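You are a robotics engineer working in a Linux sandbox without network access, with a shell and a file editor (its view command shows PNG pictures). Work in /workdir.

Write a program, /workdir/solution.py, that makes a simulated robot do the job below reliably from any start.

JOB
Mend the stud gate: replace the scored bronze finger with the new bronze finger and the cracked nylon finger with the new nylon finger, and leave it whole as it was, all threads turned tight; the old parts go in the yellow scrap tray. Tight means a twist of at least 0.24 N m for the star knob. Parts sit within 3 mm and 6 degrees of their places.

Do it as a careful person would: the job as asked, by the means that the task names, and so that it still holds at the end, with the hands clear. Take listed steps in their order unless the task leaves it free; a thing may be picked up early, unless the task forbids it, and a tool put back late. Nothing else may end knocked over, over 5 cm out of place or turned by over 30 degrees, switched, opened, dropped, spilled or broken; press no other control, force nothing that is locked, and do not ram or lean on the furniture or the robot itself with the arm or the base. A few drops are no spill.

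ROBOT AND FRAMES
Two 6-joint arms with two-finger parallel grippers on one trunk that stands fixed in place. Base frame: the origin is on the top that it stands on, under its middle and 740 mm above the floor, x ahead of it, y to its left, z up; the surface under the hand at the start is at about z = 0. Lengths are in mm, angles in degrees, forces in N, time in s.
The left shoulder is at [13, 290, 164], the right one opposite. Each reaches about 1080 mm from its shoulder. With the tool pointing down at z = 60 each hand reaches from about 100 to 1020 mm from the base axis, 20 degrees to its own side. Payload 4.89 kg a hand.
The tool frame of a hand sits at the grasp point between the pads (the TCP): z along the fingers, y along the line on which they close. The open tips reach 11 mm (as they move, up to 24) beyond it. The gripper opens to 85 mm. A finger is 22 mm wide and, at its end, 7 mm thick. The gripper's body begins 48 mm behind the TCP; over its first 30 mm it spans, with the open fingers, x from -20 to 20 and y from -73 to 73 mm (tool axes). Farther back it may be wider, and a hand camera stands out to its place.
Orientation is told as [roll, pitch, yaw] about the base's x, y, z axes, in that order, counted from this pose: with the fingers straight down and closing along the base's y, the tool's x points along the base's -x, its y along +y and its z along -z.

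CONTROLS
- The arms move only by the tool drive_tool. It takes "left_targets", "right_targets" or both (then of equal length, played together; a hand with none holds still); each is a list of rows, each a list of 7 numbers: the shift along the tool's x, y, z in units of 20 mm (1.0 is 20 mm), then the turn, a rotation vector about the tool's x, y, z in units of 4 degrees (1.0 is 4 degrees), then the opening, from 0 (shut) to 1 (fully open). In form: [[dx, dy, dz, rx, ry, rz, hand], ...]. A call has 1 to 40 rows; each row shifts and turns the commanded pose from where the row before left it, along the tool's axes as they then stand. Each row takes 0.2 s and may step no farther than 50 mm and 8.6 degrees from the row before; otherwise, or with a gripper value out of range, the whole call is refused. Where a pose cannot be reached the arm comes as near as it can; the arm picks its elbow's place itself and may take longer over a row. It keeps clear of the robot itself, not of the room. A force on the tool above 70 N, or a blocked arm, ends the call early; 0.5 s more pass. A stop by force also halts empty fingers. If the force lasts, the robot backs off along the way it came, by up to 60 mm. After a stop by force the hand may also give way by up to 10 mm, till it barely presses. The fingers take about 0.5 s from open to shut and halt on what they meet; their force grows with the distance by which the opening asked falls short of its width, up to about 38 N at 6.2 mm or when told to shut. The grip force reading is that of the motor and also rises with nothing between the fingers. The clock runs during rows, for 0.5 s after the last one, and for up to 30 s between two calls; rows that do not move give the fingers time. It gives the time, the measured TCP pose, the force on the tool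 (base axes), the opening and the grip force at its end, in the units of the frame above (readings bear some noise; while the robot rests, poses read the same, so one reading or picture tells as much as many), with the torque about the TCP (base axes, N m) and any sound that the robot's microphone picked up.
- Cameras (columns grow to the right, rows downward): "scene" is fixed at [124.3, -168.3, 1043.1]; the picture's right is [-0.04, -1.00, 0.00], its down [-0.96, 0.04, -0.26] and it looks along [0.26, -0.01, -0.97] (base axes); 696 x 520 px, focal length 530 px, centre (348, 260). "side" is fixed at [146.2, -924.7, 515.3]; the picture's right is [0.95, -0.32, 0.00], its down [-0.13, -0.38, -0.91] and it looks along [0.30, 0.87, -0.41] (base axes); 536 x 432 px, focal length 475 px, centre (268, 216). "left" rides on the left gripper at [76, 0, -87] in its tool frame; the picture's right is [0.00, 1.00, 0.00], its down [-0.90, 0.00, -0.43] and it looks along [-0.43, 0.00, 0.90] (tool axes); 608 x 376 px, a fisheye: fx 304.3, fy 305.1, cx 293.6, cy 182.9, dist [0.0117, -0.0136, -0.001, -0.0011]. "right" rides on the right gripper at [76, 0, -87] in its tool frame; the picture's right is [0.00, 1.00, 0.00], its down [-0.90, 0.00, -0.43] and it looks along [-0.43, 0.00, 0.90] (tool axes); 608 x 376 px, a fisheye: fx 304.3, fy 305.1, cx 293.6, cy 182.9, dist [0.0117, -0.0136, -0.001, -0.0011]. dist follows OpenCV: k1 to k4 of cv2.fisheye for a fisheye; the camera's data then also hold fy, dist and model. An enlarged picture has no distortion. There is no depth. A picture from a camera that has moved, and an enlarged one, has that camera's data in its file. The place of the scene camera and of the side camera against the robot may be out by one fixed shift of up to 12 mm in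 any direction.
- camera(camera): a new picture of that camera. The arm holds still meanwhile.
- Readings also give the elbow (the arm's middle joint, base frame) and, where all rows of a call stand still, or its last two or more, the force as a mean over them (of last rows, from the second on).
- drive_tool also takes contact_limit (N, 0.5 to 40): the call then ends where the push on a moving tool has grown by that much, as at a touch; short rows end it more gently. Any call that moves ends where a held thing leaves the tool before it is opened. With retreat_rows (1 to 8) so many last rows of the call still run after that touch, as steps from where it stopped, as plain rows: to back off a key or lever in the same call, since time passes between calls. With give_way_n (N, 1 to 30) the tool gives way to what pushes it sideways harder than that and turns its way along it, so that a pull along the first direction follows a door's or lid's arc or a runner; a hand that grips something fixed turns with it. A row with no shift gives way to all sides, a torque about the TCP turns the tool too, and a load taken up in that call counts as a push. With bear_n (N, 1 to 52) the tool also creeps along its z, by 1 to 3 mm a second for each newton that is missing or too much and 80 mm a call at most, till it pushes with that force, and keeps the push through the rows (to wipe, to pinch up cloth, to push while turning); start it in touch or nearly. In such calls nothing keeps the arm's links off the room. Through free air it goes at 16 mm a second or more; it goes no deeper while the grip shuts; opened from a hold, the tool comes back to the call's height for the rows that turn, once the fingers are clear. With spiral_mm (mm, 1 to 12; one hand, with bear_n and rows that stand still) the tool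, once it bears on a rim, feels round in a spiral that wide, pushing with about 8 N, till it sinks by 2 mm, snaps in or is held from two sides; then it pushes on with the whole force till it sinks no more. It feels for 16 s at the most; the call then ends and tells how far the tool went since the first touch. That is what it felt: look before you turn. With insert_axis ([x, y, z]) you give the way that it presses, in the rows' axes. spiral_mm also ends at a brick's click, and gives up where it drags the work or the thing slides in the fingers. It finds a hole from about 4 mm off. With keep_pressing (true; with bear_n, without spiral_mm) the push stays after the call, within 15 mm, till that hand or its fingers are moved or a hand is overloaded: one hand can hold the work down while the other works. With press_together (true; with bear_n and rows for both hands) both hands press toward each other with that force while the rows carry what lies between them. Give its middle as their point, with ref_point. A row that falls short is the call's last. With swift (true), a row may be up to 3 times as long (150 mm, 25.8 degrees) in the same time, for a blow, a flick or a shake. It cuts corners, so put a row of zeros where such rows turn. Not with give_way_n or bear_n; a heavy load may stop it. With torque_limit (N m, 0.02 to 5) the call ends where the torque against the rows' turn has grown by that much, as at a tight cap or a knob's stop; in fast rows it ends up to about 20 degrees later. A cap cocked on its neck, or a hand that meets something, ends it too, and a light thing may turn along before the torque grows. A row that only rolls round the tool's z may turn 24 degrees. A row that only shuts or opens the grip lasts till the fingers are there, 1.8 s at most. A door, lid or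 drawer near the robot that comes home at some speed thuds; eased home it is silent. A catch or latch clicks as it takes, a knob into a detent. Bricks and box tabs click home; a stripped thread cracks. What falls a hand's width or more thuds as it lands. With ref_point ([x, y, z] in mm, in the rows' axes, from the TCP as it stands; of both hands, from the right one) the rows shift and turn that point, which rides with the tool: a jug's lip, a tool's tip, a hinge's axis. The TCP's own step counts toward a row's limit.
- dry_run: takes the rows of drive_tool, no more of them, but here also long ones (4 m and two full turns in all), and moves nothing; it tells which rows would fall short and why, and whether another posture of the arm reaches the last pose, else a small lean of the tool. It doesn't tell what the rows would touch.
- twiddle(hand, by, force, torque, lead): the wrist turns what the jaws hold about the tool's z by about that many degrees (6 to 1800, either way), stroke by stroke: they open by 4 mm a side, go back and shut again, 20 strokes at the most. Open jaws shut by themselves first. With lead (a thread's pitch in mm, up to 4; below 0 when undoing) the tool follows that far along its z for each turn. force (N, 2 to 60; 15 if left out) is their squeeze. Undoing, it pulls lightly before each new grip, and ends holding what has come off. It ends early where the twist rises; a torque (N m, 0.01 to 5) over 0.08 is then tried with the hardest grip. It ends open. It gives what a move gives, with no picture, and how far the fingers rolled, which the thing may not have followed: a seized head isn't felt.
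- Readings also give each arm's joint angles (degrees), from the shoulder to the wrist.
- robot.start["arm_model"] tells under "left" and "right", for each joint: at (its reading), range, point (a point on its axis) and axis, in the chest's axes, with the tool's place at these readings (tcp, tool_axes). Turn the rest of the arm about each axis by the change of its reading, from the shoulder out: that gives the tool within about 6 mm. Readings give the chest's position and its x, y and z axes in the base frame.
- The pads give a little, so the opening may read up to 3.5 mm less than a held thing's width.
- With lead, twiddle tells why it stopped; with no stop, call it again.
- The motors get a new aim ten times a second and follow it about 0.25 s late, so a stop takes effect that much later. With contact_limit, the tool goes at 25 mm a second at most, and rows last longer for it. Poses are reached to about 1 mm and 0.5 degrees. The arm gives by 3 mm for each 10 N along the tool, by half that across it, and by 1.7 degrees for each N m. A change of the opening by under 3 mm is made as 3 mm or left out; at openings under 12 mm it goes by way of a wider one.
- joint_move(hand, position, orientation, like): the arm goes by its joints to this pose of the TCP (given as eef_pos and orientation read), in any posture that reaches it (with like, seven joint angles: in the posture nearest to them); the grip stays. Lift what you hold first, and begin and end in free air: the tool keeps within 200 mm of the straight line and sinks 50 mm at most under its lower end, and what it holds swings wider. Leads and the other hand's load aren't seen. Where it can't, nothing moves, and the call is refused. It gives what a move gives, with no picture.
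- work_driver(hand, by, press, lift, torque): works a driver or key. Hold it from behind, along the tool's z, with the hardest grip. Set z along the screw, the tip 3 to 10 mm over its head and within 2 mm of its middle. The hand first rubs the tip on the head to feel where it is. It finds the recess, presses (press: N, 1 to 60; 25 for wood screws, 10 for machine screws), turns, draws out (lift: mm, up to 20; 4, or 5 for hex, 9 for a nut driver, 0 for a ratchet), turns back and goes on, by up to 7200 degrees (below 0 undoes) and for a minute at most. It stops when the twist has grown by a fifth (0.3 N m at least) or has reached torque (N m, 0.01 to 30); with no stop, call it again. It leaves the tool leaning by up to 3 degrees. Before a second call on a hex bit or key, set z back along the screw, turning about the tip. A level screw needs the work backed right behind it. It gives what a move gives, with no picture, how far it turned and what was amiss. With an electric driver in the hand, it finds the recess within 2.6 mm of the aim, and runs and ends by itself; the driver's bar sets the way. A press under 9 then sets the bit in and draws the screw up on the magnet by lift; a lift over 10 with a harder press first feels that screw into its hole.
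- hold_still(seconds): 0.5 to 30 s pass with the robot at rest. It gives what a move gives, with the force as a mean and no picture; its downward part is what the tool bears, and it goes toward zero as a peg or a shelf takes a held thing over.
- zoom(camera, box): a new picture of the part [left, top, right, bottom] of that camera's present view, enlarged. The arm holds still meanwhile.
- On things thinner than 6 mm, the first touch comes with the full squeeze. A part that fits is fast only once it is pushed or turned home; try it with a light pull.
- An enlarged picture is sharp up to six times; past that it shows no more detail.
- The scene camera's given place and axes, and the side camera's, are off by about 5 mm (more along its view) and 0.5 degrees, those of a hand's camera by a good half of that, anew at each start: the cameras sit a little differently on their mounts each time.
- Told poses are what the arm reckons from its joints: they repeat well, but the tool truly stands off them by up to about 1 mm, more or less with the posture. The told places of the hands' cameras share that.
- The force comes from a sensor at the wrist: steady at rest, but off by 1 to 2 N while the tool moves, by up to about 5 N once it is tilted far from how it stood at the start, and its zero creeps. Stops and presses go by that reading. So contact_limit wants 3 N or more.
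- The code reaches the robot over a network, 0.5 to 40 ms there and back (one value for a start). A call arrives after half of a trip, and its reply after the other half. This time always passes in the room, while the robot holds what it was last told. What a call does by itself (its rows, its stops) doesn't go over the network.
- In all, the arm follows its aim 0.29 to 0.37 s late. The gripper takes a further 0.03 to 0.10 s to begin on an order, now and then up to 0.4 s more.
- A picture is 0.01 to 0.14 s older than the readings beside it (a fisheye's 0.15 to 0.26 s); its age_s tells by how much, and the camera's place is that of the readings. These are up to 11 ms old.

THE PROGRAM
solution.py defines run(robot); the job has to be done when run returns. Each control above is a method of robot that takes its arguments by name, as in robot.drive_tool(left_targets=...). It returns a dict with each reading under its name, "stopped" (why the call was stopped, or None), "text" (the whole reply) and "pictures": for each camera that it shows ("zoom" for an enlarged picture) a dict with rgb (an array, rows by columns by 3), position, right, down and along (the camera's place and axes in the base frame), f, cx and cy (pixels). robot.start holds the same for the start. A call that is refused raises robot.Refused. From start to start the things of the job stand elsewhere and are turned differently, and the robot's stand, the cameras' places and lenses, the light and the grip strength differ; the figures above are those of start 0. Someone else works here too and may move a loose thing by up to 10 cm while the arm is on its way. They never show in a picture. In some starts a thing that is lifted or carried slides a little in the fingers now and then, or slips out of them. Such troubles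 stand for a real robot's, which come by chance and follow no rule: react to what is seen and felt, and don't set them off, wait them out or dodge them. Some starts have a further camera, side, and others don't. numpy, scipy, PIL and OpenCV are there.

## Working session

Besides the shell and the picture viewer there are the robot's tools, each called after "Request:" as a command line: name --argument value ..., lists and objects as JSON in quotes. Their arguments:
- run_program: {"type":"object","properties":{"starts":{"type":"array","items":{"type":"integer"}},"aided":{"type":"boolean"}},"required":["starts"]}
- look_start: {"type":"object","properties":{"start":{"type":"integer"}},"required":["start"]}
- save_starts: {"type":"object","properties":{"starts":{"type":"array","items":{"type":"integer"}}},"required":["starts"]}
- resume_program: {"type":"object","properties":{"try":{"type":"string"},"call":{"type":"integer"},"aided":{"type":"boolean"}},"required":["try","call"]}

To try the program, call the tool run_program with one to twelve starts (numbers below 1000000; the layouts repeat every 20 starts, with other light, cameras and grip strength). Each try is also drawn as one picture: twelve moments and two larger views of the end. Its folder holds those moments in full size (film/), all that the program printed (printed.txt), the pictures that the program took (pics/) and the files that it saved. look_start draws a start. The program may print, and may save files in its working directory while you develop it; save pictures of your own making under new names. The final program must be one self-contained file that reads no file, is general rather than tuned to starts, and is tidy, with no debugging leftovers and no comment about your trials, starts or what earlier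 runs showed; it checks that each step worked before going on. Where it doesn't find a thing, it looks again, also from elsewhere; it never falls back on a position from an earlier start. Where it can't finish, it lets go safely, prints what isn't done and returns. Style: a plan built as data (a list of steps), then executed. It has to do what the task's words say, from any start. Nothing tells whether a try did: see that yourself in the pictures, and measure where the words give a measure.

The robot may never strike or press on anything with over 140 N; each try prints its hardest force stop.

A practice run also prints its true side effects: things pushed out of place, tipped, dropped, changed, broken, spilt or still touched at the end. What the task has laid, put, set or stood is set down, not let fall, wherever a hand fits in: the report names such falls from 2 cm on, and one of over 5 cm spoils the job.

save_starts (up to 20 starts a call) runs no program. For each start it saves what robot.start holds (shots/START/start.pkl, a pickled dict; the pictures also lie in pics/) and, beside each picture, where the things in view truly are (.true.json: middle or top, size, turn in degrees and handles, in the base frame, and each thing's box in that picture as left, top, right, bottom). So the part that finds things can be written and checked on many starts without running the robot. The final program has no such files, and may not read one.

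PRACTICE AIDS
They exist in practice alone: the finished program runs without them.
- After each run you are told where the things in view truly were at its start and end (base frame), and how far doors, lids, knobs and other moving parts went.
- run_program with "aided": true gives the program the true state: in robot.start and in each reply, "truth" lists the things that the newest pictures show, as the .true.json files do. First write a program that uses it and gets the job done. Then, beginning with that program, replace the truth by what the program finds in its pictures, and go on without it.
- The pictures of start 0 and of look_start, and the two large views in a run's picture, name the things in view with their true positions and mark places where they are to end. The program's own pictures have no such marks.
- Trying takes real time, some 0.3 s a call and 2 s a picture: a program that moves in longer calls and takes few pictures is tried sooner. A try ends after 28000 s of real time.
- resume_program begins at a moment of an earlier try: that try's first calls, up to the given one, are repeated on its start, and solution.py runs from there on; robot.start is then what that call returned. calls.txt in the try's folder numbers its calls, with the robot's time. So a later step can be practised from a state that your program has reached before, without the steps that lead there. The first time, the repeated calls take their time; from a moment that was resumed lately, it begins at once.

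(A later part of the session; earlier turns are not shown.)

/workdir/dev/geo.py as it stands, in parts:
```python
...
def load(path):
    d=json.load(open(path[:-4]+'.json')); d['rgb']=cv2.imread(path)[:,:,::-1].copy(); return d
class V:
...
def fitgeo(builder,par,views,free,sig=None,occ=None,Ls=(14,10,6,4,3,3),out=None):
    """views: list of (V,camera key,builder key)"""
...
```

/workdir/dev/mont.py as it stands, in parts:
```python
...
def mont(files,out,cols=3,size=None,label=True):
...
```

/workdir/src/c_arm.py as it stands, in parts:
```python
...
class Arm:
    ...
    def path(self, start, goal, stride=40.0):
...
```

Request:
run_program --starts '[20,21,22,23,24,25,26,27,28,29,30,31]' --aided true

```text
start 20: the program ran to its end; ended at 31 s after 19 calls; force stops 0; side effects: none; picture: runs/010_start20/film.png
truly, at the start (base frame, mm): new bronze finger middle [286.0, 42.0, 10.0], turned -103.0 degrees; new nylon finger middle [421.0, 129.0, 10.0], turned 147.0 degrees; gate cover middle [330.0, -80.0, 48.0], turned -90.0 degrees; star knob middle [330.0, -80.0, 72.0], turned -90.0 degrees; scored bronze finger middle [320.0, -54.0, 40.0], turned -90.0 degrees; cracked nylon finger middle [320.0, -106.0, 40.0], turned -90.0 degrees; gate scrap top [345.0, -285.0, 4.0], turned -90.0 degrees; stud gate leaflet middle [639.0, -188.0, 133.0], turned -82.0 degrees; tape measure middle [470.0, 343.0, 33.0], turned -85.0 degrees; yellow scrap tray middle [345.0, -285.0, 15.0], turned -90.0 degrees; orange valve middle [385.0, -485.0, 24.0], turned -89.0 degrees; red valve middle [385.0, -543.0, 24.0], turned -87.0 degrees; white valve middle [263.0, -485.0, 24.0], turned -95.0 degrees
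truly, at the end (base frame, mm): new bronze finger middle [286.0, 42.0, 10.0], turned -103.0 degrees; new nylon finger middle [421.0, 129.0, 10.0], turned 147.0 degrees; gate cover middle [330.0, -80.0, 48.0], turned -90.0 degrees; star knob middle [330.0, -80.0, 72.0], turned -90.0 degrees; scored bronze finger middle [320.0, -54.0, 40.0], turned -90.0 degrees; cracked nylon finger middle [320.0, -106.0, 40.0], turned -90.0 degrees; gate scrap top [345.0, -285.0, 4.0], turned -90.0 degrees; yellow scrap tray middle [345.0, -285.0, 15.0], turned -90.0 degrees; orange valve middle [385.0, -485.0, 24.0], turned -89.0 degrees; white valve middle [263.0, -485.0, 24.0], turned -95.0 degrees; red valve middle [385.0, -543.0, 24.0], turned -87.0 degrees; green valve middle [263.0, -543.0, 24.0], turned -93.0 degrees; stud gate leaflet middle [639.0, -188.0, 133.0], turned -82.0 degrees; yellow valve middle [385.0, -601.0, 24.0], turned -85.0 degrees; blue valve middle [263.0, -601.0, 24.0], turned -91.0 degrees; valve island leaflet middle [584.0, -830.0, 133.0], turned -90.0 degrees

start 21: the program ran to its end; ended at 30 s after 19 calls; force stops 0; side effects: none; picture: runs/010_start21/film.png
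truly, at the start (base frame, mm): new bronze finger middle [281.0, 23.0, 10.0], turned 177.0 degrees; new nylon finger middle [229.0, -86.0, 10.0], turned 96.0 degrees; gate cover middle [330.0, -180.0, 48.0], turned -90.0 degrees; star knob middle [330.0, -180.0, 72.0], turned -90.0 degrees; scored bronze finger middle [321.0, -154.0, 40.0], turned -90.0 degrees; cracked nylon finger middle [321.0, -206.0, 40.0], turned -90.0 degrees; gate scrap top [345.0, -385.0, 4.0], turned -90.0 degrees; orange valve middle [385.0, -585.0, 24.0], turned -89.0 degrees; stud gate leaflet middle [588.0, -296.0, 133.0], turned -82.0 degrees; red valve middle [385.0, -643.0, 24.0], turned -87.0 degrees; tape measure middle [470.0, 243.0, 33.0], turned -85.0 degrees; yellow scrap tray middle [345.0, -385.0, 15.0], turned -90.0 degrees; white valve middle [263.0, -585.0, 24.0], turned -95.0 degrees; yellow valve middle [385.0, -701.0, 24.0], turned -85.0 degrees; green valve middle [263.0, -643.0, 24.0], turned -93.0 degrees; blue valve middle [263.0, -701.0, 24.0], turned -91.0 degrees
truly, at the end (base frame, mm): new bronze finger middle [281.0, 23.0, 10.0], turned 177.0 degrees; new nylon finger middle [229.0, -86.0, 10.0], turned 96.0 degrees; gate cover middle [330.0, -180.0, 48.0], turned -90.0 degrees; star knob middle [330.0, -180.0, 72.0], turned -90.0 degrees; scored bronze finger middle [321.0, -154.0, 40.0], turned -90.0 degrees; cracked nylon finger middle [321.0, -206.0, 40.0], turned -90.0 degrees; gate scrap top [345.0, -385.0, 4.0], turned -90.0 degrees; yellow scrap tray middle [345.0, -385.0, 15.0], turned -90.0 degrees; stud gate leaflet middle [588.0, -296.0, 133.0], turned -82.0 degrees; white valve middle [263.0, -585.0, 24.0], turned -95.0 degrees; orange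 valve middle [385.0, -585.0, 24.0], turned -89.0 degrees; torch middle [130.0, 83.0, 22.0], turned -100.0 degrees; yellow valve middle [385.0, -701.0, 24.0], turned -85.0 degrees; red valve middle [385.0, -643.0, 24.0], turned -87.0 degrees; green valve middle [263.0, -643.0, 24.0], turned -93.0 degrees; blue valve middle [263.0, -701.0, 24.0], turned -91.0 degrees

start 22: the program ran to its end; ended at 31 s after 19 calls; force stops 0; side effects: none; picture: runs/010_start22/film.png
truly, at the start (base frame, mm): new bronze finger middle [340.0, 182.0, 10.0], turned 126.0 degrees; new nylon finger middle [333.0, 43.0, 10.0], turned 81.0 degrees; gate cover middle [280.0, -130.0, 48.0], turned -90.0 degrees; star knob middle [280.0, -130.0, 72.0], turned -90.0 degrees; scored bronze finger middle [270.0, -104.0, 40.0], turned -90.0 degrees; cracked nylon finger middle [270.0, -156.0, 40.0], turned -90.0 degrees; gate scrap top [295.0, -335.0, 4.0], turned -90.0 degrees; stud gate leaflet middle [584.0, -64.0, 133.0], turned -86.0 degrees; tape measure middle [420.0, 293.0, 33.0], turned -85.0 degrees; orange valve middle [335.0, -535.0, 24.0], turned -89.0 degrees
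truly, at the end (base frame, mm): new bronze finger middle [340.0, 182.0, 10.0], turned 126.0 degrees; new nylon finger middle [333.0, 43.0, 10.0], turned 81.0 degrees; gate cover middle [280.0, -130.0, 48.0], turned -90.0 degrees; star knob middle [280.0, -130.0, 72.0], turned -90.0 degrees; scored bronze finger middle [270.0, -104.0, 40.0], turned -90.0 degrees; cracked nylon finger middle [270.0, -156.0, 40.0], turned -90.0 degrees; gate scrap top [295.0, -335.0, 4.0], turned -90.0 degrees; yellow scrap tray middle [295.0, -335.0, 15.0], turned -90.0 degrees; orange valve middle [335.0, -535.0, 24.0], turned -89.0 degrees; white valve middle [213.0, -535.0, 24.0], turned -95.0 degrees; stud gate leaflet middle [584.0, -64.0, 133.0], turned -86.0 degrees; red valve middle [335.0, -593.0, 24.0], turned -87.0 degrees; green valve middle [213.0, -593.0, 24.0], turned -93.0 degrees; valve island leaflet middle [534.0, -880.0, 133.0], turned -90.0 degrees; yellow valve middle [335.0, -651.0, 24.0], turned -85.0 degrees; blue valve middle [213.0, -651.0, 24.0], turned -91.0 degrees

start 23: the program ran to its end; ended at 31 s after 19 calls; force stops 0; side effects: none; picture: runs/010_start23/film.png
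truly, at the start (base frame, mm): new bronze finger middle [400.0, 55.0, 10.0], turned 57.0 degrees; new nylon finger middle [238.0, 96.0, 10.0], turned -44.0 degrees; gate cover middle [330.0, -80.0, 48.0], turned -90.0 degrees; star knob middle [330.0, -80.0, 72.0], turned -90.0 degrees; scored bronze finger middle [320.0, -54.0, 40.0], turned -90.0 degrees; cracked nylon finger middle [320.0, -106.0, 40.0], turned -90.0 degrees; gate scrap top [345.0, -285.0, 4.0], turned -90.0 degrees; stud gate leaflet middle [628.0, -13.0, 133.0], turned -87.0 degrees; yellow scrap tray middle [345.0, -285.0, 15.0], turned -90.0 degrees; tape measure middle [470.0, 343.0, 33.0], turned -85.0 degrees; orange valve middle [385.0, -485.0, 24.0], turned -89.0 degrees; red valve middle [385.0, -543.0, 24.0], turned -87.0 degrees; white valve middle [263.0, -485.0, 24.0], turned -95.0 degrees
truly, at the end (base frame, mm): new bronze finger middle [400.0, 55.0, 10.0], turned 57.0 degrees; new nylon finger middle [238.0, 96.0, 10.0], turned -44.0 degrees; gate cover middle [330.0, -80.0, 48.0], turned -90.0 degrees; star knob middle [330.0, -80.0, 72.0], turned -90.0 degrees; scored bronze finger middle [320.0, -54.0, 40.0], turned -90.0 degrees; cracked nylon finger middle [320.0, -106.0, 40.0], turned -90.0 degrees; gate scrap top [345.0, -285.0, 4.0], turned -90.0 degrees; yellow scrap tray middle [345.0, -285.0, 15.0], turned -90.0 degrees; orange valve middle [385.0, -485.0, 24.0], turned -89.0 degrees; white valve middle [263.0, -485.0, 24.0], turned -95.0 degrees; red valve middle [385.0, -543.0, 24.0], turned -87.0 degrees; green valve middle [263.0, -543.0, 24.0], turned -93.0 degrees; yellow valve middle [385.0, -601.0, 24.0], turned -85.0 degrees; blue valve middle [263.0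, -601.0, 24.0], turned -91.0 degrees; stud gate leaflet middle [628.0, -13.0, 133.0], turned -87.0 degrees; valve island leaflet middle [584.0, -830.0, 133.0], turned -90.0 degrees

start 24: the program ran to its end; ended at 33 s after 19 calls; force stops 0; side effects: none; picture: runs/010_start24/film.png
truly, at the start (base frame, mm): new bronze finger middle [418.0, 157.0, 10.0], turned 81.0 degrees; new nylon finger middle [382.0, -11.0, 10.0], turned 110.0 degrees; gate cover middle [330.0, -130.0, 48.0], turned -90.0 degrees; star knob middle [330.0, -130.0, 72.0], turned -90.0 degrees; scored bronze finger middle [321.0, -104.0, 40.0], turned -90.0 degrees; cracked nylon finger middle [321.0, -156.0, 40.0], turned -90.0 degrees; gate scrap top [345.0, -335.0, 4.0], turned -90.0 degrees; stud gate leaflet middle [646.0, -220.0, 133.0], turned -97.0 degrees; orange valve middle [385.0, -535.0, 24.0], turned -89.0 degrees; yellow scrap tray middle [345.0, -335.0, 15.0], turned -90.0 degrees; tape measure middle [470.0, 293.0, 33.0], turned -85.0 degrees; red valve middle [385.0, -593.0, 24.0], turned -87.0 degrees; yellow valve middle [385.0, -651.0, 24.0], turned -85.0 degrees; white valve middle [263.0, -535.0, 24.0], turned -95.0 degrees; green valve middle [263.0, -593.0, 24.0], turned -93.0 degrees
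truly, at the end (base frame, mm): new bronze finger middle [418.0, 157.0, 10.0], turned 81.0 degrees; new nylon finger middle [382.0, -11.0, 10.0], turned 110.0 degrees; gate cover middle [330.0, -130.0, 48.0], turned -90.0 degrees; star knob middle [330.0, -130.0, 72.0], turned -90.0 degrees; scored bronze finger middle [321.0, -104.0, 40.0], turned -90.0 degrees; cracked nylon finger middle [321.0, -156.0, 40.0], turned -90.0 degrees; gate scrap top [345.0, -335.0, 4.0], turned -90.0 degrees; yellow scrap tray middle [345.0, -335.0, 15.0], turned -90.0 degrees; orange valve middle [385.0, -535.0, 24.0], turned -89.0 degrees; white valve middle [263.0, -535.0, 24.0], turned -95.0 degrees; red valve middle [385.0, -593.0, 24.0], turned -87.0 degrees; green valve middle [263.0, -593.0, 24.0], turned -93.0 degrees; stud gate leaflet middle [646.0, -220.0, 133.0], turned -97.0 degrees; yellow valve middle [385.0, -651.0, 24.0], turned -85.0 degrees; blue valve middle [263.0, -651.0, 24.0], turned -91.0 degrees; valve island leaflet middle [584.0, -880.0, 133.0], turned -90.0 degrees

start 25: the program ran to its end; ended at 32 s after 19 calls; force stops 0; side effects: none; picture: runs/010_start25/film.png
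truly, at the start (base frame, mm): new bronze finger middle [351.0, 26.0, 10.0], turned 90.0 degrees; new nylon finger middle [400.0, 177.0, 10.0], turned 123.0 degrees; gate cover middle [330.0, -80.0, 48.0], turned -90.0 degrees; star knob middle [330.0, -80.0, 72.0], turned -90.0 degrees; scored bronze finger middle [321.0, -54.0, 40.0], turned -90.0 degrees; cracked nylon finger middle [321.0, -106.0, 40.0], turned -90.0 degrees; gate scrap top [345.0, -285.0, 4.0], turned -90.0 degrees; stud gate leaflet middle [580.0, 32.0, 133.0], turned -87.0 degrees; tape measure middle [469.0, 343.0, 33.0], turned -85.0 degrees; orange valve middle [385.0, -485.0, 24.0], turned -89.0 degrees; yellow scrap tray middle [345.0, -285.0, 15.0], turned -90.0 degrees; red valve middle [385.0, -543.0, 24.0], turned -87.0 degrees; yellow valve middle [385.0, -601.0, 24.0], turned -85.0 degrees
truly, at the end (base frame, mm): new bronze finger middle [351.0, 26.0, 10.0], turned 90.0 degrees; new nylon finger middle [400.0, 177.0, 10.0], turned 123.0 degrees; gate cover middle [330.0, -80.0, 48.0], turned -90.0 degrees; star knob middle [330.0, -80.0, 72.0], turned -90.0 degrees; scored bronze finger middle [321.0, -54.0, 40.0], turned -90.0 degrees; cracked nylon finger middle [321.0, -106.0, 40.0], turned -90.0 degrees; gate scrap top [345.0, -285.0, 4.0], turned -90.0 degrees; yellow scrap tray middle [345.0, -285.0, 15.0], turned -90.0 degrees; orange valve middle [385.0, -485.0, 24.0], turned -89.0 degrees; white valve middle [263.0, -485.0, 24.0], turned -95.0 degrees; red valve middle [385.0, -543.0, 24.0], turned -87.0 degrees; green valve middle [263.0, -543.0, 24.0], turned -93.0 degrees; yellow valve middle [385.0, -601.0, 24.0], turned -85.0 degrees; blue valve middle [263.0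, -601.0, 24.0], turned -91.0 degrees; stud gate leaflet middle [580.0, 32.0, 133.0], turned -87.0 degrees; valve island leaflet middle [584.0, -830.0, 133.0], turned -90.0 degrees

start 26: the program ran to its end; ended at 32 s after 19 calls; force stops 0; side effects: none; picture: runs/010_start26/film.png
truly, at the start (base frame, mm): new bronze finger middle [202.0, -20.0, 10.0], turned -129.0 degrees; new nylon finger middle [395.0, 44.0, 10.0], turned -144.0 degrees; gate cover middle [330.0, -80.0, 48.0], turned -90.0 degrees; star knob middle [330.0, -80.0, 72.0], turned -90.0 degrees; scored bronze finger middle [321.0, -54.0, 40.0], turned -90.0 degrees; cracked nylon finger middle [321.0, -106.0, 40.0], turned -90.0 degrees; gate scrap top [345.0, -285.0, 4.0], turned -90.0 degrees; stud gate leaflet middle [621.0, -65.0, 133.0], turned -86.0 degrees; orange valve middle [385.0, -485.0, 24.0], turned -89.0 degrees; red valve middle [385.0, -543.0, 24.0], turned -87.0 degrees; yellow valve middle [385.0, -601.0, 24.0], turned -85.0 degrees; tape measure middle [469.0, 343.0, 33.0], turned -85.0 degrees; white valve middle [263.0, -485.0, 24.0], turned -95.0 degrees; green valve middle [263.0, -543.0, 24.0], turned -93.0 degrees; yellow scrap tray middle [345.0, -285.0, 15.0], turned -90.0 degrees; valve island leaflet middle [584.0, -830.0, 133.0], turned -90.0 degrees
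truly, at the end (base frame, mm): new bronze finger middle [202.0, -20.0, 10.0], turned -129.0 degrees; new nylon finger middle [395.0, 44.0, 10.0], turned -144.0 degrees; gate cover middle [330.0, -80.0, 48.0], turned -90.0 degrees; star knob middle [330.0, -80.0, 72.0], turned -90.0 degrees; scored bronze finger middle [321.0, -54.0, 40.0], turned -90.0 degrees; cracked nylon finger middle [321.0, -106.0, 40.0], turned -90.0 degrees; gate scrap top [345.0, -285.0, 4.0], turned -90.0 degrees; yellow scrap tray middle [345.0, -285.0, 15.0], turned -90.0 degrees; orange valve middle [385.0, -485.0, 24.0], turned -89.0 degrees; white valve middle [263.0, -485.0, 24.0], turned -95.0 degrees; red valve middle [385.0, -543.0, 24.0], turned -87.0 degrees; green valve middle [263.0, -543.0, 24.0], turned -93.0 degrees; yellow valve middle [385.0, -601.0, 24.0], turned -85.0 degrees; stud gate leaflet middle [621.0, -65.0, 133.0], turned -86.0 degrees; blue valve middle [263.0, -601.0, 24.0], turned -91.0 degrees; valve island leaflet middle [584.0, -830.0, 133.0], turned -90.0 degrees

start 27: the program ran to its end; ended at 31 s after 19 calls; force stops 0; side effects: none; picture: runs/010_start27/film.png
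truly, at the start (base frame, mm): new bronze finger middle [218.0, 61.0, 10.0], turned 98.0 degrees; new nylon finger middle [388.0, 58.0, 10.0], turned 105.0 degrees; gate cover middle [330.0, -80.0, 48.0], turned -90.0 degrees; star knob middle [330.0, -80.0, 72.0], turned -90.0 degrees; scored bronze finger middle [321.0, -54.0, 40.0], turned -90.0 degrees; cracked nylon finger middle [321.0, -106.0, 40.0], turned -90.0 degrees; gate scrap top [345.0, -285.0, 4.0], turned -90.0 degrees; stud gate leaflet middle [616.0, -22.0, 133.0], turned -98.0 degrees; tape measure middle [469.0, 343.0, 33.0], turned -85.0 degrees; orange valve middle [385.0, -485.0, 24.0], turned -89.0 degrees; yellow scrap tray middle [345.0, -285.0, 15.0], turned -90.0 degrees; red valve middle [385.0, -543.0, 24.0], turned -87.0 degrees; white valve middle [263.0, -485.0, 24.0], turned -95.0 degrees; yellow valve middle [385.0, -601.0, 24.0], turned -85.0 degrees; green valve middle [263.0, -543.0, 24.0], turned -93.0 degrees; blue valve middle [263.0, -601.0, 24.0], turned -91.0 degrees
truly, at the end (base frame, mm): new bronze finger middle [218.0, 61.0, 10.0], turned 98.0 degrees; new nylon finger middle [388.0, 58.0, 10.0], turned 105.0 degrees; gate cover middle [330.0, -80.0, 48.0], turned -90.0 degrees; star knob middle [330.0, -80.0, 72.0], turned -90.0 degrees; scored bronze finger middle [321.0, -54.0, 40.0], turned -90.0 degrees; cracked nylon finger middle [321.0, -106.0, 40.0], turned -90.0 degrees; gate scrap top [345.0, -285.0, 4.0], turned -90.0 degrees; yellow scrap tray middle [345.0, -285.0, 15.0], turned -90.0 degrees; orange valve middle [385.0, -485.0, 24.0], turned -89.0 degrees; white valve middle [263.0, -485.0, 24.0], turned -95.0 degrees; red valve middle [385.0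, -543.0, 24.0], turned -87.0 degrees; green valve middle [263.0, -543.0, 24.0], turned -93.0 degrees; yellow valve middle [385.0, -601.0, 24.0], turned -85.0 degrees; blue valve middle [263.0, -601.0, 24.0], turned -91.0 degrees; stud gate leaflet middle [616.0, -22.0, 133.0], turned -98.0 degrees; valve island leaflet middle [584.0, -830.0, 133.0], turned -90.0 degrees

start 28: the program ran to its end; ended at 32 s after 19 calls; force stops 0; side effects: none; picture: runs/010_start28/film.png
truly, at the start (base frame, mm): new bronze finger middle [422.0, 113.0, 10.0], turned 117.0 degrees; new nylon finger middle [291.0, 78.0, 10.0], turned 167.0 degrees; gate cover middle [330.0, -130.0, 48.0], turned -90.0 degrees; star knob middle [330.0, -130.0, 72.0], turned -90.0 degrees; scored bronze finger middle [321.0, -104.0, 40.0], turned -90.0 degrees; cracked nylon finger middle [321.0, -156.0, 40.0], turned -90.0 degrees; gate scrap top [345.0, -335.0, 4.0], turned -90.0 degrees; stud gate leaflet middle [631.0, -172.0, 133.0], turned -87.0 degrees; yellow scrap tray middle [345.0, -335.0, 15.0], turned -90.0 degrees; orange valve middle [385.0, -535.0, 24.0], turned -89.0 degrees; tape measure middle [470.0, 293.0, 33.0], turned -85.0 degrees; red valve middle [385.0, -593.0, 24.0], turned -87.0 degrees
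truly, at the end (base frame, mm): new bronze finger middle [422.0, 113.0, 10.0], turned 117.0 degrees; new nylon finger middle [291.0, 78.0, 10.0], turned 167.0 degrees; gate cover middle [330.0, -130.0, 48.0], turned -90.0 degrees; star knob middle [330.0, -130.0, 72.0], turned -90.0 degrees; scored bronze finger middle [321.0, -104.0, 40.0], turned -90.0 degrees; cracked nylon finger middle [321.0, -156.0, 40.0], turned -90.0 degrees; gate scrap top [345.0, -335.0, 4.0], turned -90.0 degrees; yellow scrap tray middle [345.0, -335.0, 15.0], turned -90.0 degrees; orange valve middle [385.0, -535.0, 24.0], turned -89.0 degrees; white valve middle [263.0, -535.0, 24.0], turned -95.0 degrees; red valve middle [385.0, -593.0, 24.0], turned -87.0 degrees; green valve middle [263.0, -593.0, 24.0], turned -93.0 degrees; stud gate leaflet middle [631.0, -172.0, 133.0], turned -87.0 degrees; yellow valve middle [385.0, -651.0, 24.0], turned -85.0 degrees; blue valve middle [263.0, -651.0, 24.0], turned -91.0 degrees; valve island leaflet middle [584.0, -880.0, 133.0], turned -90.0 degrees

start 29: the program ran to its end; ended at 32 s after 19 calls; force stops 0; side effects: none; picture: runs/010_start29/film.png
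truly, at the start (base frame, mm): new bronze finger middle [267.0, 200.0, 10.0], turned 128.0 degrees; new nylon finger middle [349.0, 58.0, 10.0], turned -133.0 degrees; gate cover middle [330.0, -80.0, 48.0], turned -90.0 degrees; star knob middle [330.0, -80.0, 72.0], turned -90.0 degrees; scored bronze finger middle [320.0, -54.0, 40.0], turned -90.0 degrees; cracked nylon finger middle [320.0, -106.0, 40.0], turned -90.0 degrees; gate scrap top [345.0, -285.0, 4.0], turned -90.0 degrees; stud gate leaflet middle [599.0, -129.0, 133.0], turned -99.0 degrees; tape measure middle [470.0, 343.0, 33.0], turned -85.0 degrees; orange valve middle [385.0, -485.0, 24.0], turned -89.0 degrees; red valve middle [385.0, -543.0, 24.0], turned -87.0 degrees; yellow valve middle [385.0, -601.0, 24.0], turned -85.0 degrees; yellow scrap tray middle [345.0, -285.0, 15.0], turned -90.0 degrees; white valve middle [263.0, -485.0, 24.0], turned -95.0 degrees; green valve middle [263.0, -543.0, 24.0], turned -93.0 degrees
truly, at the end (base frame, mm): new bronze finger middle [267.0, 200.0, 10.0], turned 128.0 degrees; new nylon finger middle [349.0, 58.0, 10.0], turned -133.0 degrees; gate cover middle [330.0, -80.0, 48.0], turned -90.0 degrees; star knob middle [330.0, -80.0, 72.0], turned -90.0 degrees; scored bronze finger middle [320.0, -54.0, 40.0], turned -90.0 degrees; cracked nylon finger middle [320.0, -106.0, 40.0], turned -90.0 degrees; gate scrap top [345.0, -285.0, 4.0], turned -90.0 degrees; yellow scrap tray middle [345.0, -285.0, 15.0], turned -90.0 degrees; orange valve middle [385.0, -485.0, 24.0], turned -89.0 degrees; white valve middle [263.0, -485.0, 24.0], turned -95.0 degrees; red valve middle [385.0, -543.0, 24.0], turned -87.0 degrees; stud gate leaflet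 middle [599.0, -129.0, 133.0], turned -99.0 degrees; green valve middle [263.0, -543.0, 24.0], turned -93.0 degrees; yellow valve middle [385.0, -601.0, 24.0], turned -85.0 degrees; blue valve middle [263.0, -601.0, 24.0], turned -91.0 degrees; valve island leaflet middle [584.0, -830.0, 133.0], turned -90.0 degrees

start 30: the program ran to its end; ended at 32 s after 19 calls; force stops 0; side effects: none; picture: runs/010_start30/film.png
truly, at the start (base frame, mm): new bronze finger middle [229.0, 49.0, 10.0], turned 87.0 degrees; new nylon finger middle [290.0, 115.0, 10.0], turned -88.0 degrees; gate cover middle [330.0, -80.0, 48.0], turned -90.0 degrees; star knob middle [330.0, -80.0, 72.0], turned -90.0 degrees; scored bronze finger middle [321.0, -54.0, 40.0], turned -90.0 degrees; cracked nylon finger middle [321.0, -106.0, 40.0], turned -90.0 degrees; gate scrap top [345.0, -285.0, 4.0], turned -90.0 degrees; stud gate leaflet middle [612.0, -101.0, 133.0], turned -78.0 degrees; tape measure middle [469.0, 343.0, 33.0], turned -85.0 degrees; orange valve middle [385.0, -485.0, 24.0], turned -89.0 degrees; yellow scrap tray middle [345.0, -285.0, 15.0], turned -90.0 degrees; red valve middle [385.0, -543.0, 24.0], turned -87.0 degrees; yellow valve middle [385.0, -601.0, 24.0], turned -85.0 degrees
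truly, at the end (base frame, mm): new bronze finger middle [229.0, 49.0, 10.0], turned 87.0 degrees; new nylon finger middle [290.0, 115.0, 10.0], turned -88.0 degrees; gate cover middle [330.0, -80.0, 48.0], turned -90.0 degrees; star knob middle [330.0, -80.0, 72.0], turned -90.0 degrees; scored bronze finger middle [321.0, -54.0, 40.0], turned -90.0 degrees; cracked nylon finger middle [321.0, -106.0, 40.0], turned -90.0 degrees; gate scrap top [345.0, -285.0, 4.0], turned -90.0 degrees; yellow scrap tray middle [345.0, -285.0, 15.0], turned -90.0 degrees; orange valve middle [385.0, -485.0, 24.0], turned -89.0 degrees; white valve middle [263.0, -485.0, 24.0], turned -95.0 degrees; red valve middle [385.0, -543.0, 24.0], turned -87.0 degrees; green valve middle [263.0, -543.0, 24.0], turned -93.0 degrees; stud gate leaflet middle [612.0, -101.0, 133.0], turned -78.0 degrees; yellow valve middle [385.0, -601.0, 24.0], turned -85.0 degrees; blue valve middle [263.0, -601.0, 24.0], turned -91.0 degrees; valve island leaflet middle [584.0, -830.0, 133.0], turned -90.0 degrees

start 31: the program ran to its end; ended at 32 s after 19 calls; force stops 0; side effects: none; picture: runs/010_start31/film.png
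truly, at the start (base frame, mm): new bronze finger middle [429.0, -14.0, 10.0], turned -146.0 degrees; new nylon finger middle [235.0, -11.0, 10.0], turned -69.0 degrees; gate cover middle [330.0, -130.0, 48.0], turned -90.0 degrees; star knob middle [330.0, -130.0, 72.0], turned -90.0 degrees; scored bronze finger middle [321.0, -104.0, 40.0], turned -90.0 degrees; cracked nylon finger middle [321.0, -156.0, 40.0], turned -90.0 degrees; gate scrap top [345.0, -335.0, 4.0], turned -90.0 degrees; stud gate leaflet middle [612.0, -19.0, 133.0], turned -97.0 degrees; orange valve middle [385.0, -535.0, 24.0], turned -89.0 degrees; yellow scrap tray middle [345.0, -335.0, 15.0], turned -90.0 degrees; red valve middle [385.0, -593.0, 24.0], turned -87.0 degrees; yellow valve middle [385.0, -651.0, 24.0], turned -85.0 degrees; white valve middle [263.0, -535.0, 24.0], turned -95.0 degrees; green valve middle [263.0, -593.0, 24.0], turned -93.0 degrees; tape measure middle [470.0, 293.0, 33.0], turned -85.0 degrees; blue valve middle [263.0, -651.0, 24.0], turned -91.0 degrees
truly, at the end (base frame, mm): new bronze finger middle [429.0, -14.0, 10.0], turned -146.0 degrees; new nylon finger middle [235.0, -11.0, 10.0], turned -69.0 degrees; gate cover middle [330.0, -130.0, 48.0], turned -90.0 degrees; star knob middle [330.0, -130.0, 72.0], turned -90.0 degrees; scored bronze finger middle [321.0, -104.0, 40.0], turned -90.0 degrees; cracked nylon finger middle [321.0, -156.0, 40.0], turned -90.0 degrees; gate scrap top [345.0, -335.0, 4.0], turned -90.0 degrees; yellow scrap tray middle [345.0, -335.0, 15.0], turned -90.0 degrees; orange valve middle [385.0, -535.0, 24.0], turned -89.0 degrees; white valve middle [263.0, -535.0, 24.0], turned -95.0 degrees; red valve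 middle [385.0, -593.0, 24.0], turned -87.0 degrees; green valve middle [263.0, -593.0, 24.0], turned -93.0 degrees; yellow valve middle [385.0, -651.0, 24.0], turned -85.0 degrees; blue valve middle [263.0, -651.0, 24.0], turned -91.0 degrees; stud gate leaflet middle [612.0, -19.0, 133.0], turned -97.0 degrees; valve island leaflet middle [584.0, -880.0, 133.0], turned -90.0 degrees
```

```bash
cd /workdir && cat > /tmp/q.py <<'E'
import pickle,sys,cv2,numpy as np
sys.path.insert(0,'dev'); from mont import mont
ims=[]
for k in (20,23,25,27,29,30):
    d=pickle.load(open(f'runs/010_start{k}/data.pkl','rb'))
    ims.append(d['scene']['rgb'][:,88:608,::-1].copy())
    for i in (0,2,3,5,6,7): ims.append(d['views'][i][3]['rgb'][:,:,::-1].copy())
print({k:v for k,v in d['views'][2][3].items() if k!='rgb'},d['views'][2][3]['rgb'].shape,d['views'][2][1].round(2))
mont(ims,'view/a.png',7,280)
E
python3 /tmp/q.py
```

```text
{'position': array([252.9, -80.1, 276.4]), 'right': array([-0.0047,  1.    ,  0.0014]), 'down': array([0.9016, 0.0037, 0.4326]), 'along': array([ 0.4326,  0.0033, -0.9016]), 'f': 356.5, 'cx': 302.9, 'cy': 292.4, 'age_s': 0.216} (608, 608, 3) [[ -1.   -0.    0.  330.2]
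 [ -0.    1.    0.  -79.5]
 [ -0.    0.   -1.  189.3]
 [  0.    0.    0.    1. ]]
```

View /workdir/view/a.png

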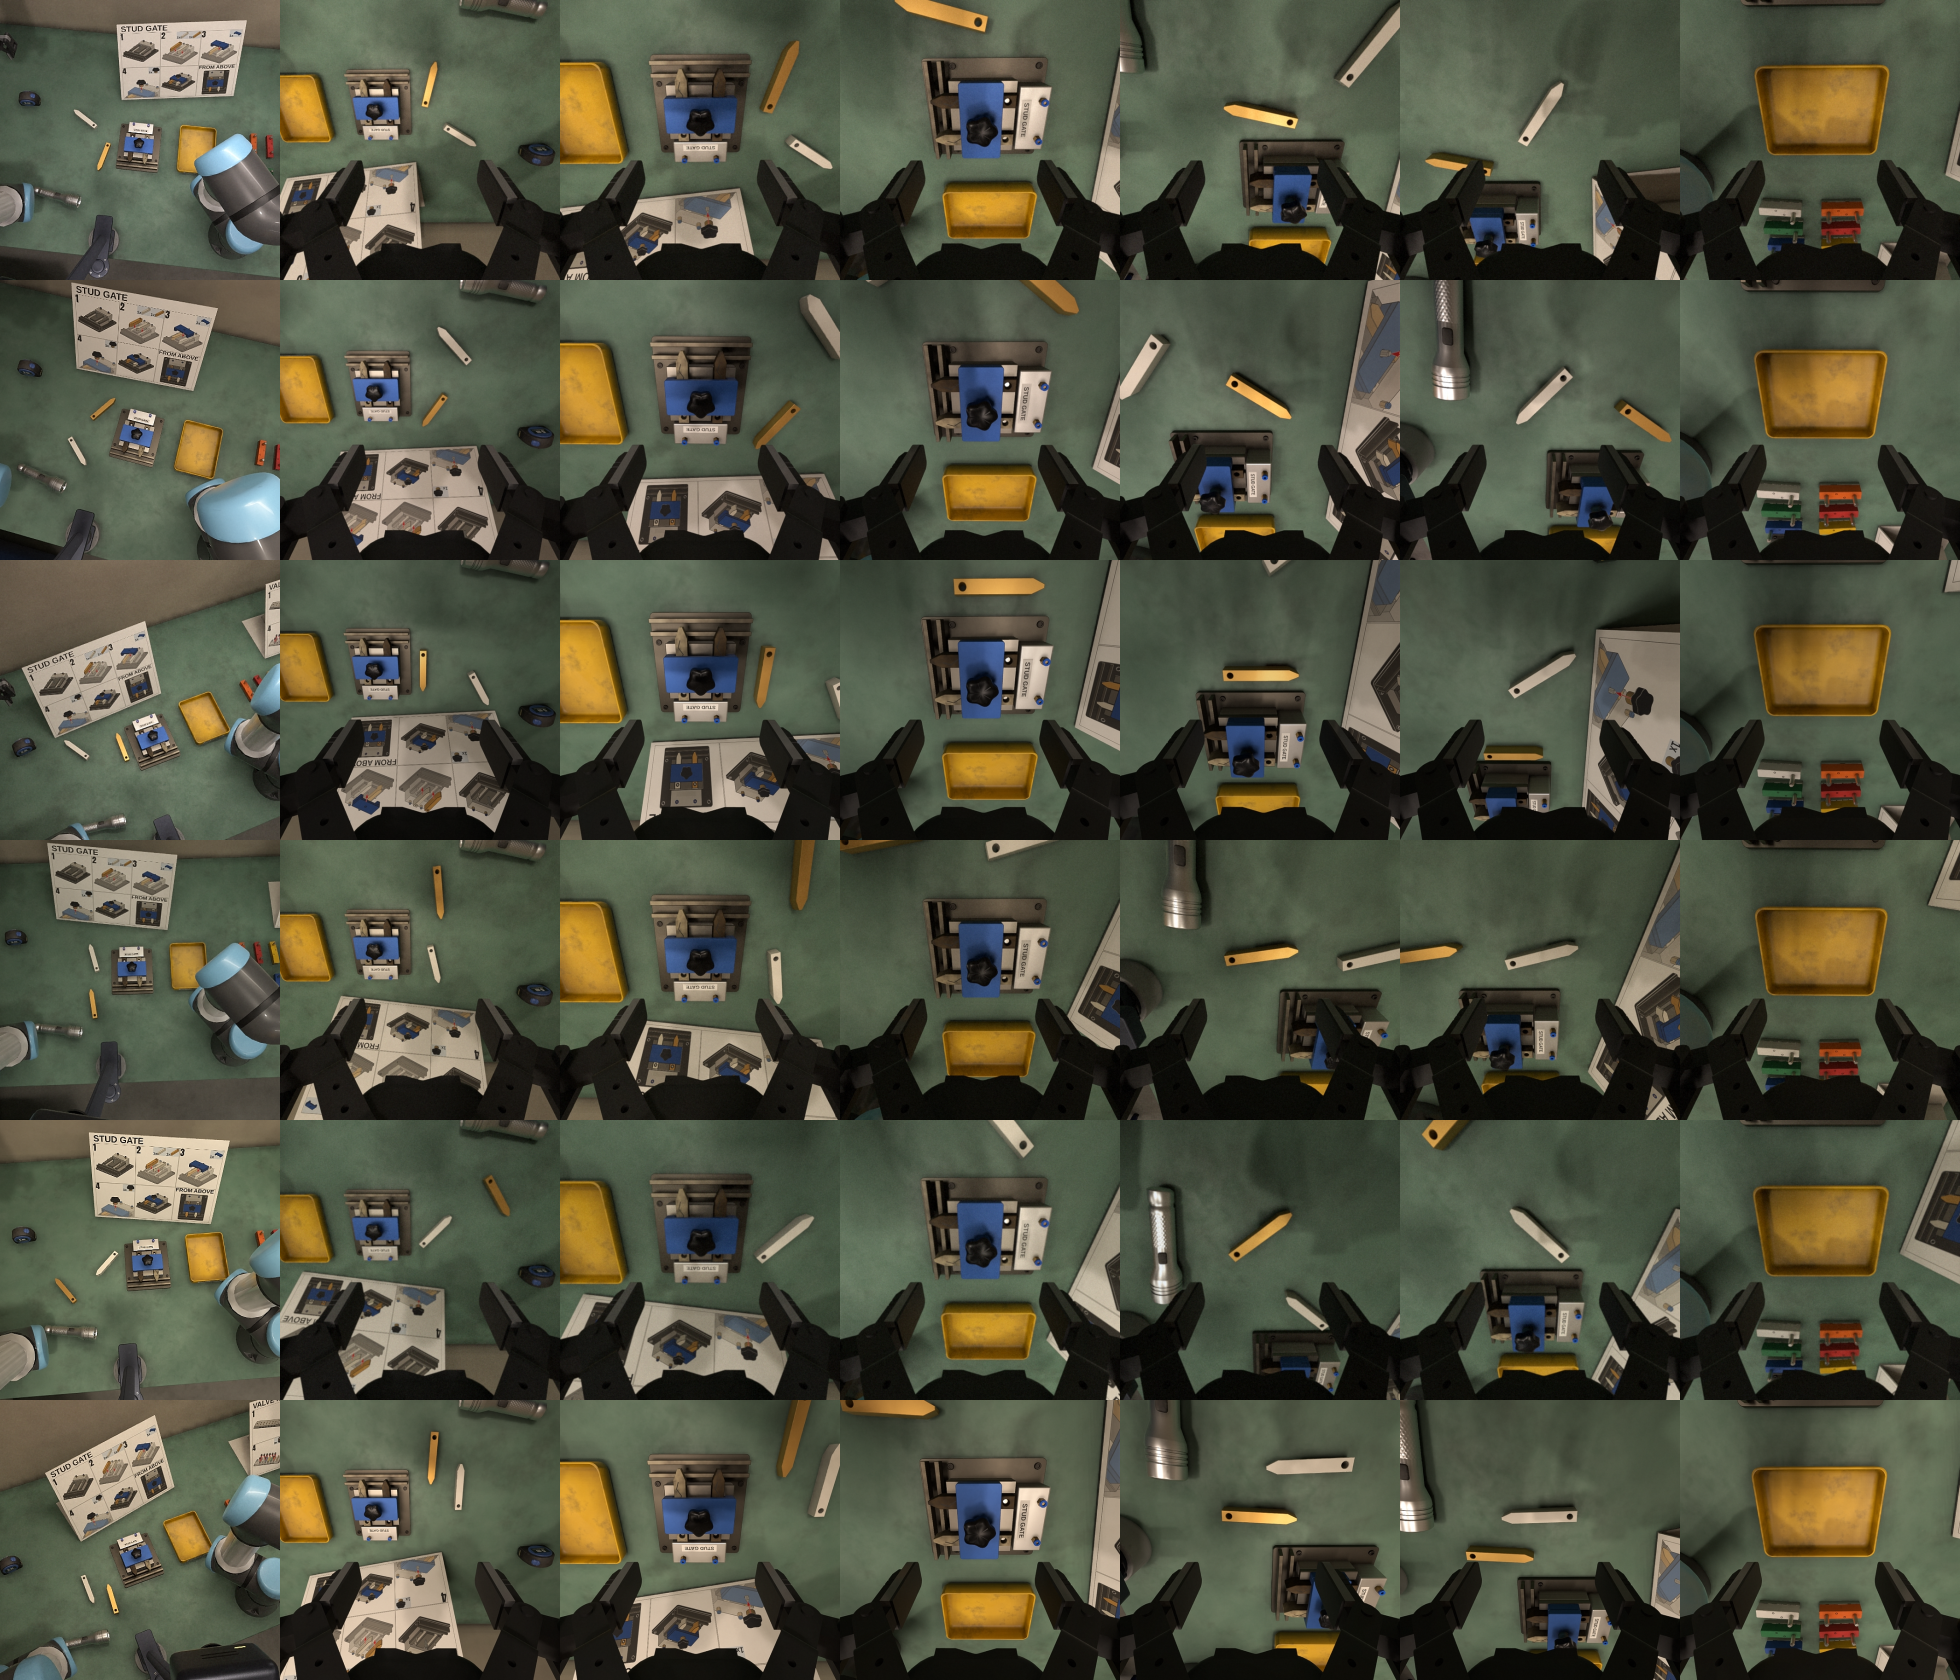

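```bash
cd /workdir && cat > /tmp/g2.py <<'E'
import sys,pickle; sys.path.insert(0,'dev')
from geo import *
par=json.load(open('dev/par.json'))
par.update(px0=-82,px1=92,l1=-53,l2=-70,lw=2.5,cz0=50.5,rz=47,ly=73,lz=28,pinz=42,dz=47,sz=68)
R='/workdir/runs/'
views=[(V(load(R+f'006_start0/pics/{n}_zoom.png')),'h','e') for n in (103,105,107,101)]+[(V(load(R+f'004_start0/pics/0{n}_zoom.png')),'h','f') for n in(55,53,57)]+[(V(load(R+f'002_start0/pics/0{n}_zoom.png')),'h','c') for n in (13,17,20,23,27,30)]
cams=['h%d'%i for i in range(6)]; sig={'h3':.3,'h4':.3,'h5':.3}
for j,k in enumerate((20,23,25,27,29,30)):
    d=pickle.load(open(f'runs/010_start{k}/data.pkl','rb')); c='ABCDEF'[j]
    cams+=[c+str(i) for i in range(6)]; sig.update({c+str(i):.3 for i in(3,4,5)})
    for i in (1,2,3,4): views.append((V(d['views'][i][3]),c,'c'))
occ=lambda v,k,uv: (uv[:,1]>450)&(abs(uv[:,0]-295)>195) if k=='h' else (uv[:,1]>345)&(abs(uv[:,0]-303)>115)
par=fitgeo(gate,par,views,cams[6:],sig,occ,Ls=(10,6,4))
par=fitgeo(gate,par,views,cams+['px0','px1','l1','l2','lw','ly','lz','gx','gy'],sig,occ,Ls=(10,8,6,4))
par=fitgeo(gate,par,views,cams+[k for k in par if k not in('cz1','wz','cz0') and k[1:] not in '012345'or k in('l1','l2')],sig,occ,Ls=(5,4,3,3))
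fitgeo(gate,par,views[:4]+[views[7],views[14]],['gx'],sig,occ,Ls=(3,),out='/workdir/view/a.png')
json.dump(par,open('/workdir/dev/par2.json','w'))
E
python3 /tmp/g2.py | tail -2
```

```text
n 41537 med 0.67 {'h0': 2.75, 'h1': 2.53, 'h2': 0.3, 'h3': 0.76, 'h4': -0.14, 'h5': -0.04, 'A0': -0.47, 'A1': 0.89, 'A2': -2.58, 'A3': -0.04, 'A4': -0.33, 'A5': 0.49, 'B0': -1.55, 'B1': -2.06, 'B2': -3.04, 'B3': 0.29, 'B4': -0.28, 'B5': -0.0, 'C0': -1.51, 'C1': 2.93, 'C2': 1.53, 'C3': 0.42, 'C4': -0.25, 'C5': 0.09, 'D0': 1.99, 'D1': -1.16, 'D2': -5.58, 'D3': -0.51, 'D4': -0.82, 'D5': -0.13, 'E0': -1.3, 'E1': 3.8, 'E2': 1.15, 'E3': 0.89, 'E4': -0.21, 'E5': 0.04, 'F0': 3.09, 'F1': -2.4, 'F2': 0.94, 'F3': -0.34, 'F4': -0.68, 'F5': 0.15, 'px0': -79.88, 'px1': 89.83, 'py': 74.75, 'pz': 8.25, 'bx0': -40.27, 'bx1': 45.62, 'by': 50.09, 'cy': 16.91, 'rx0': 46.94, 'rx1': 84.91, 'ry': 43.31, 'rz': 46.14, 'sr': 3.93, 'sz': 67.99, 'wy0': 35.09, 'wy1': 49.31, 'pinx': 33.31, 'pinr': 3.78, 'pinz': 42.46, 'dy': 42.73, 'dr': 2.94, 'dz': 45.95, 'fx': 76.17, 'fy': 26.01, 'fr': 4.41, 'fz': 61.83, 'l1': -52.11, 'l2': -68.93, 'lw': 2.65, 'ly': 72.14, 'lz': 27.66, 'fs': -38.7, 'ft': 2.1, 'hx': 42.55, 'hr': 4.27, 'fx0': -9.46, 'cx_': 26.01, 'cy_': 49.69, 'cr': 2.34, 'cf': 35.91, 'gx': -0.12, 'gy': -0.3}
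n 6031 med 0.95 {'gx': -0.04}
```

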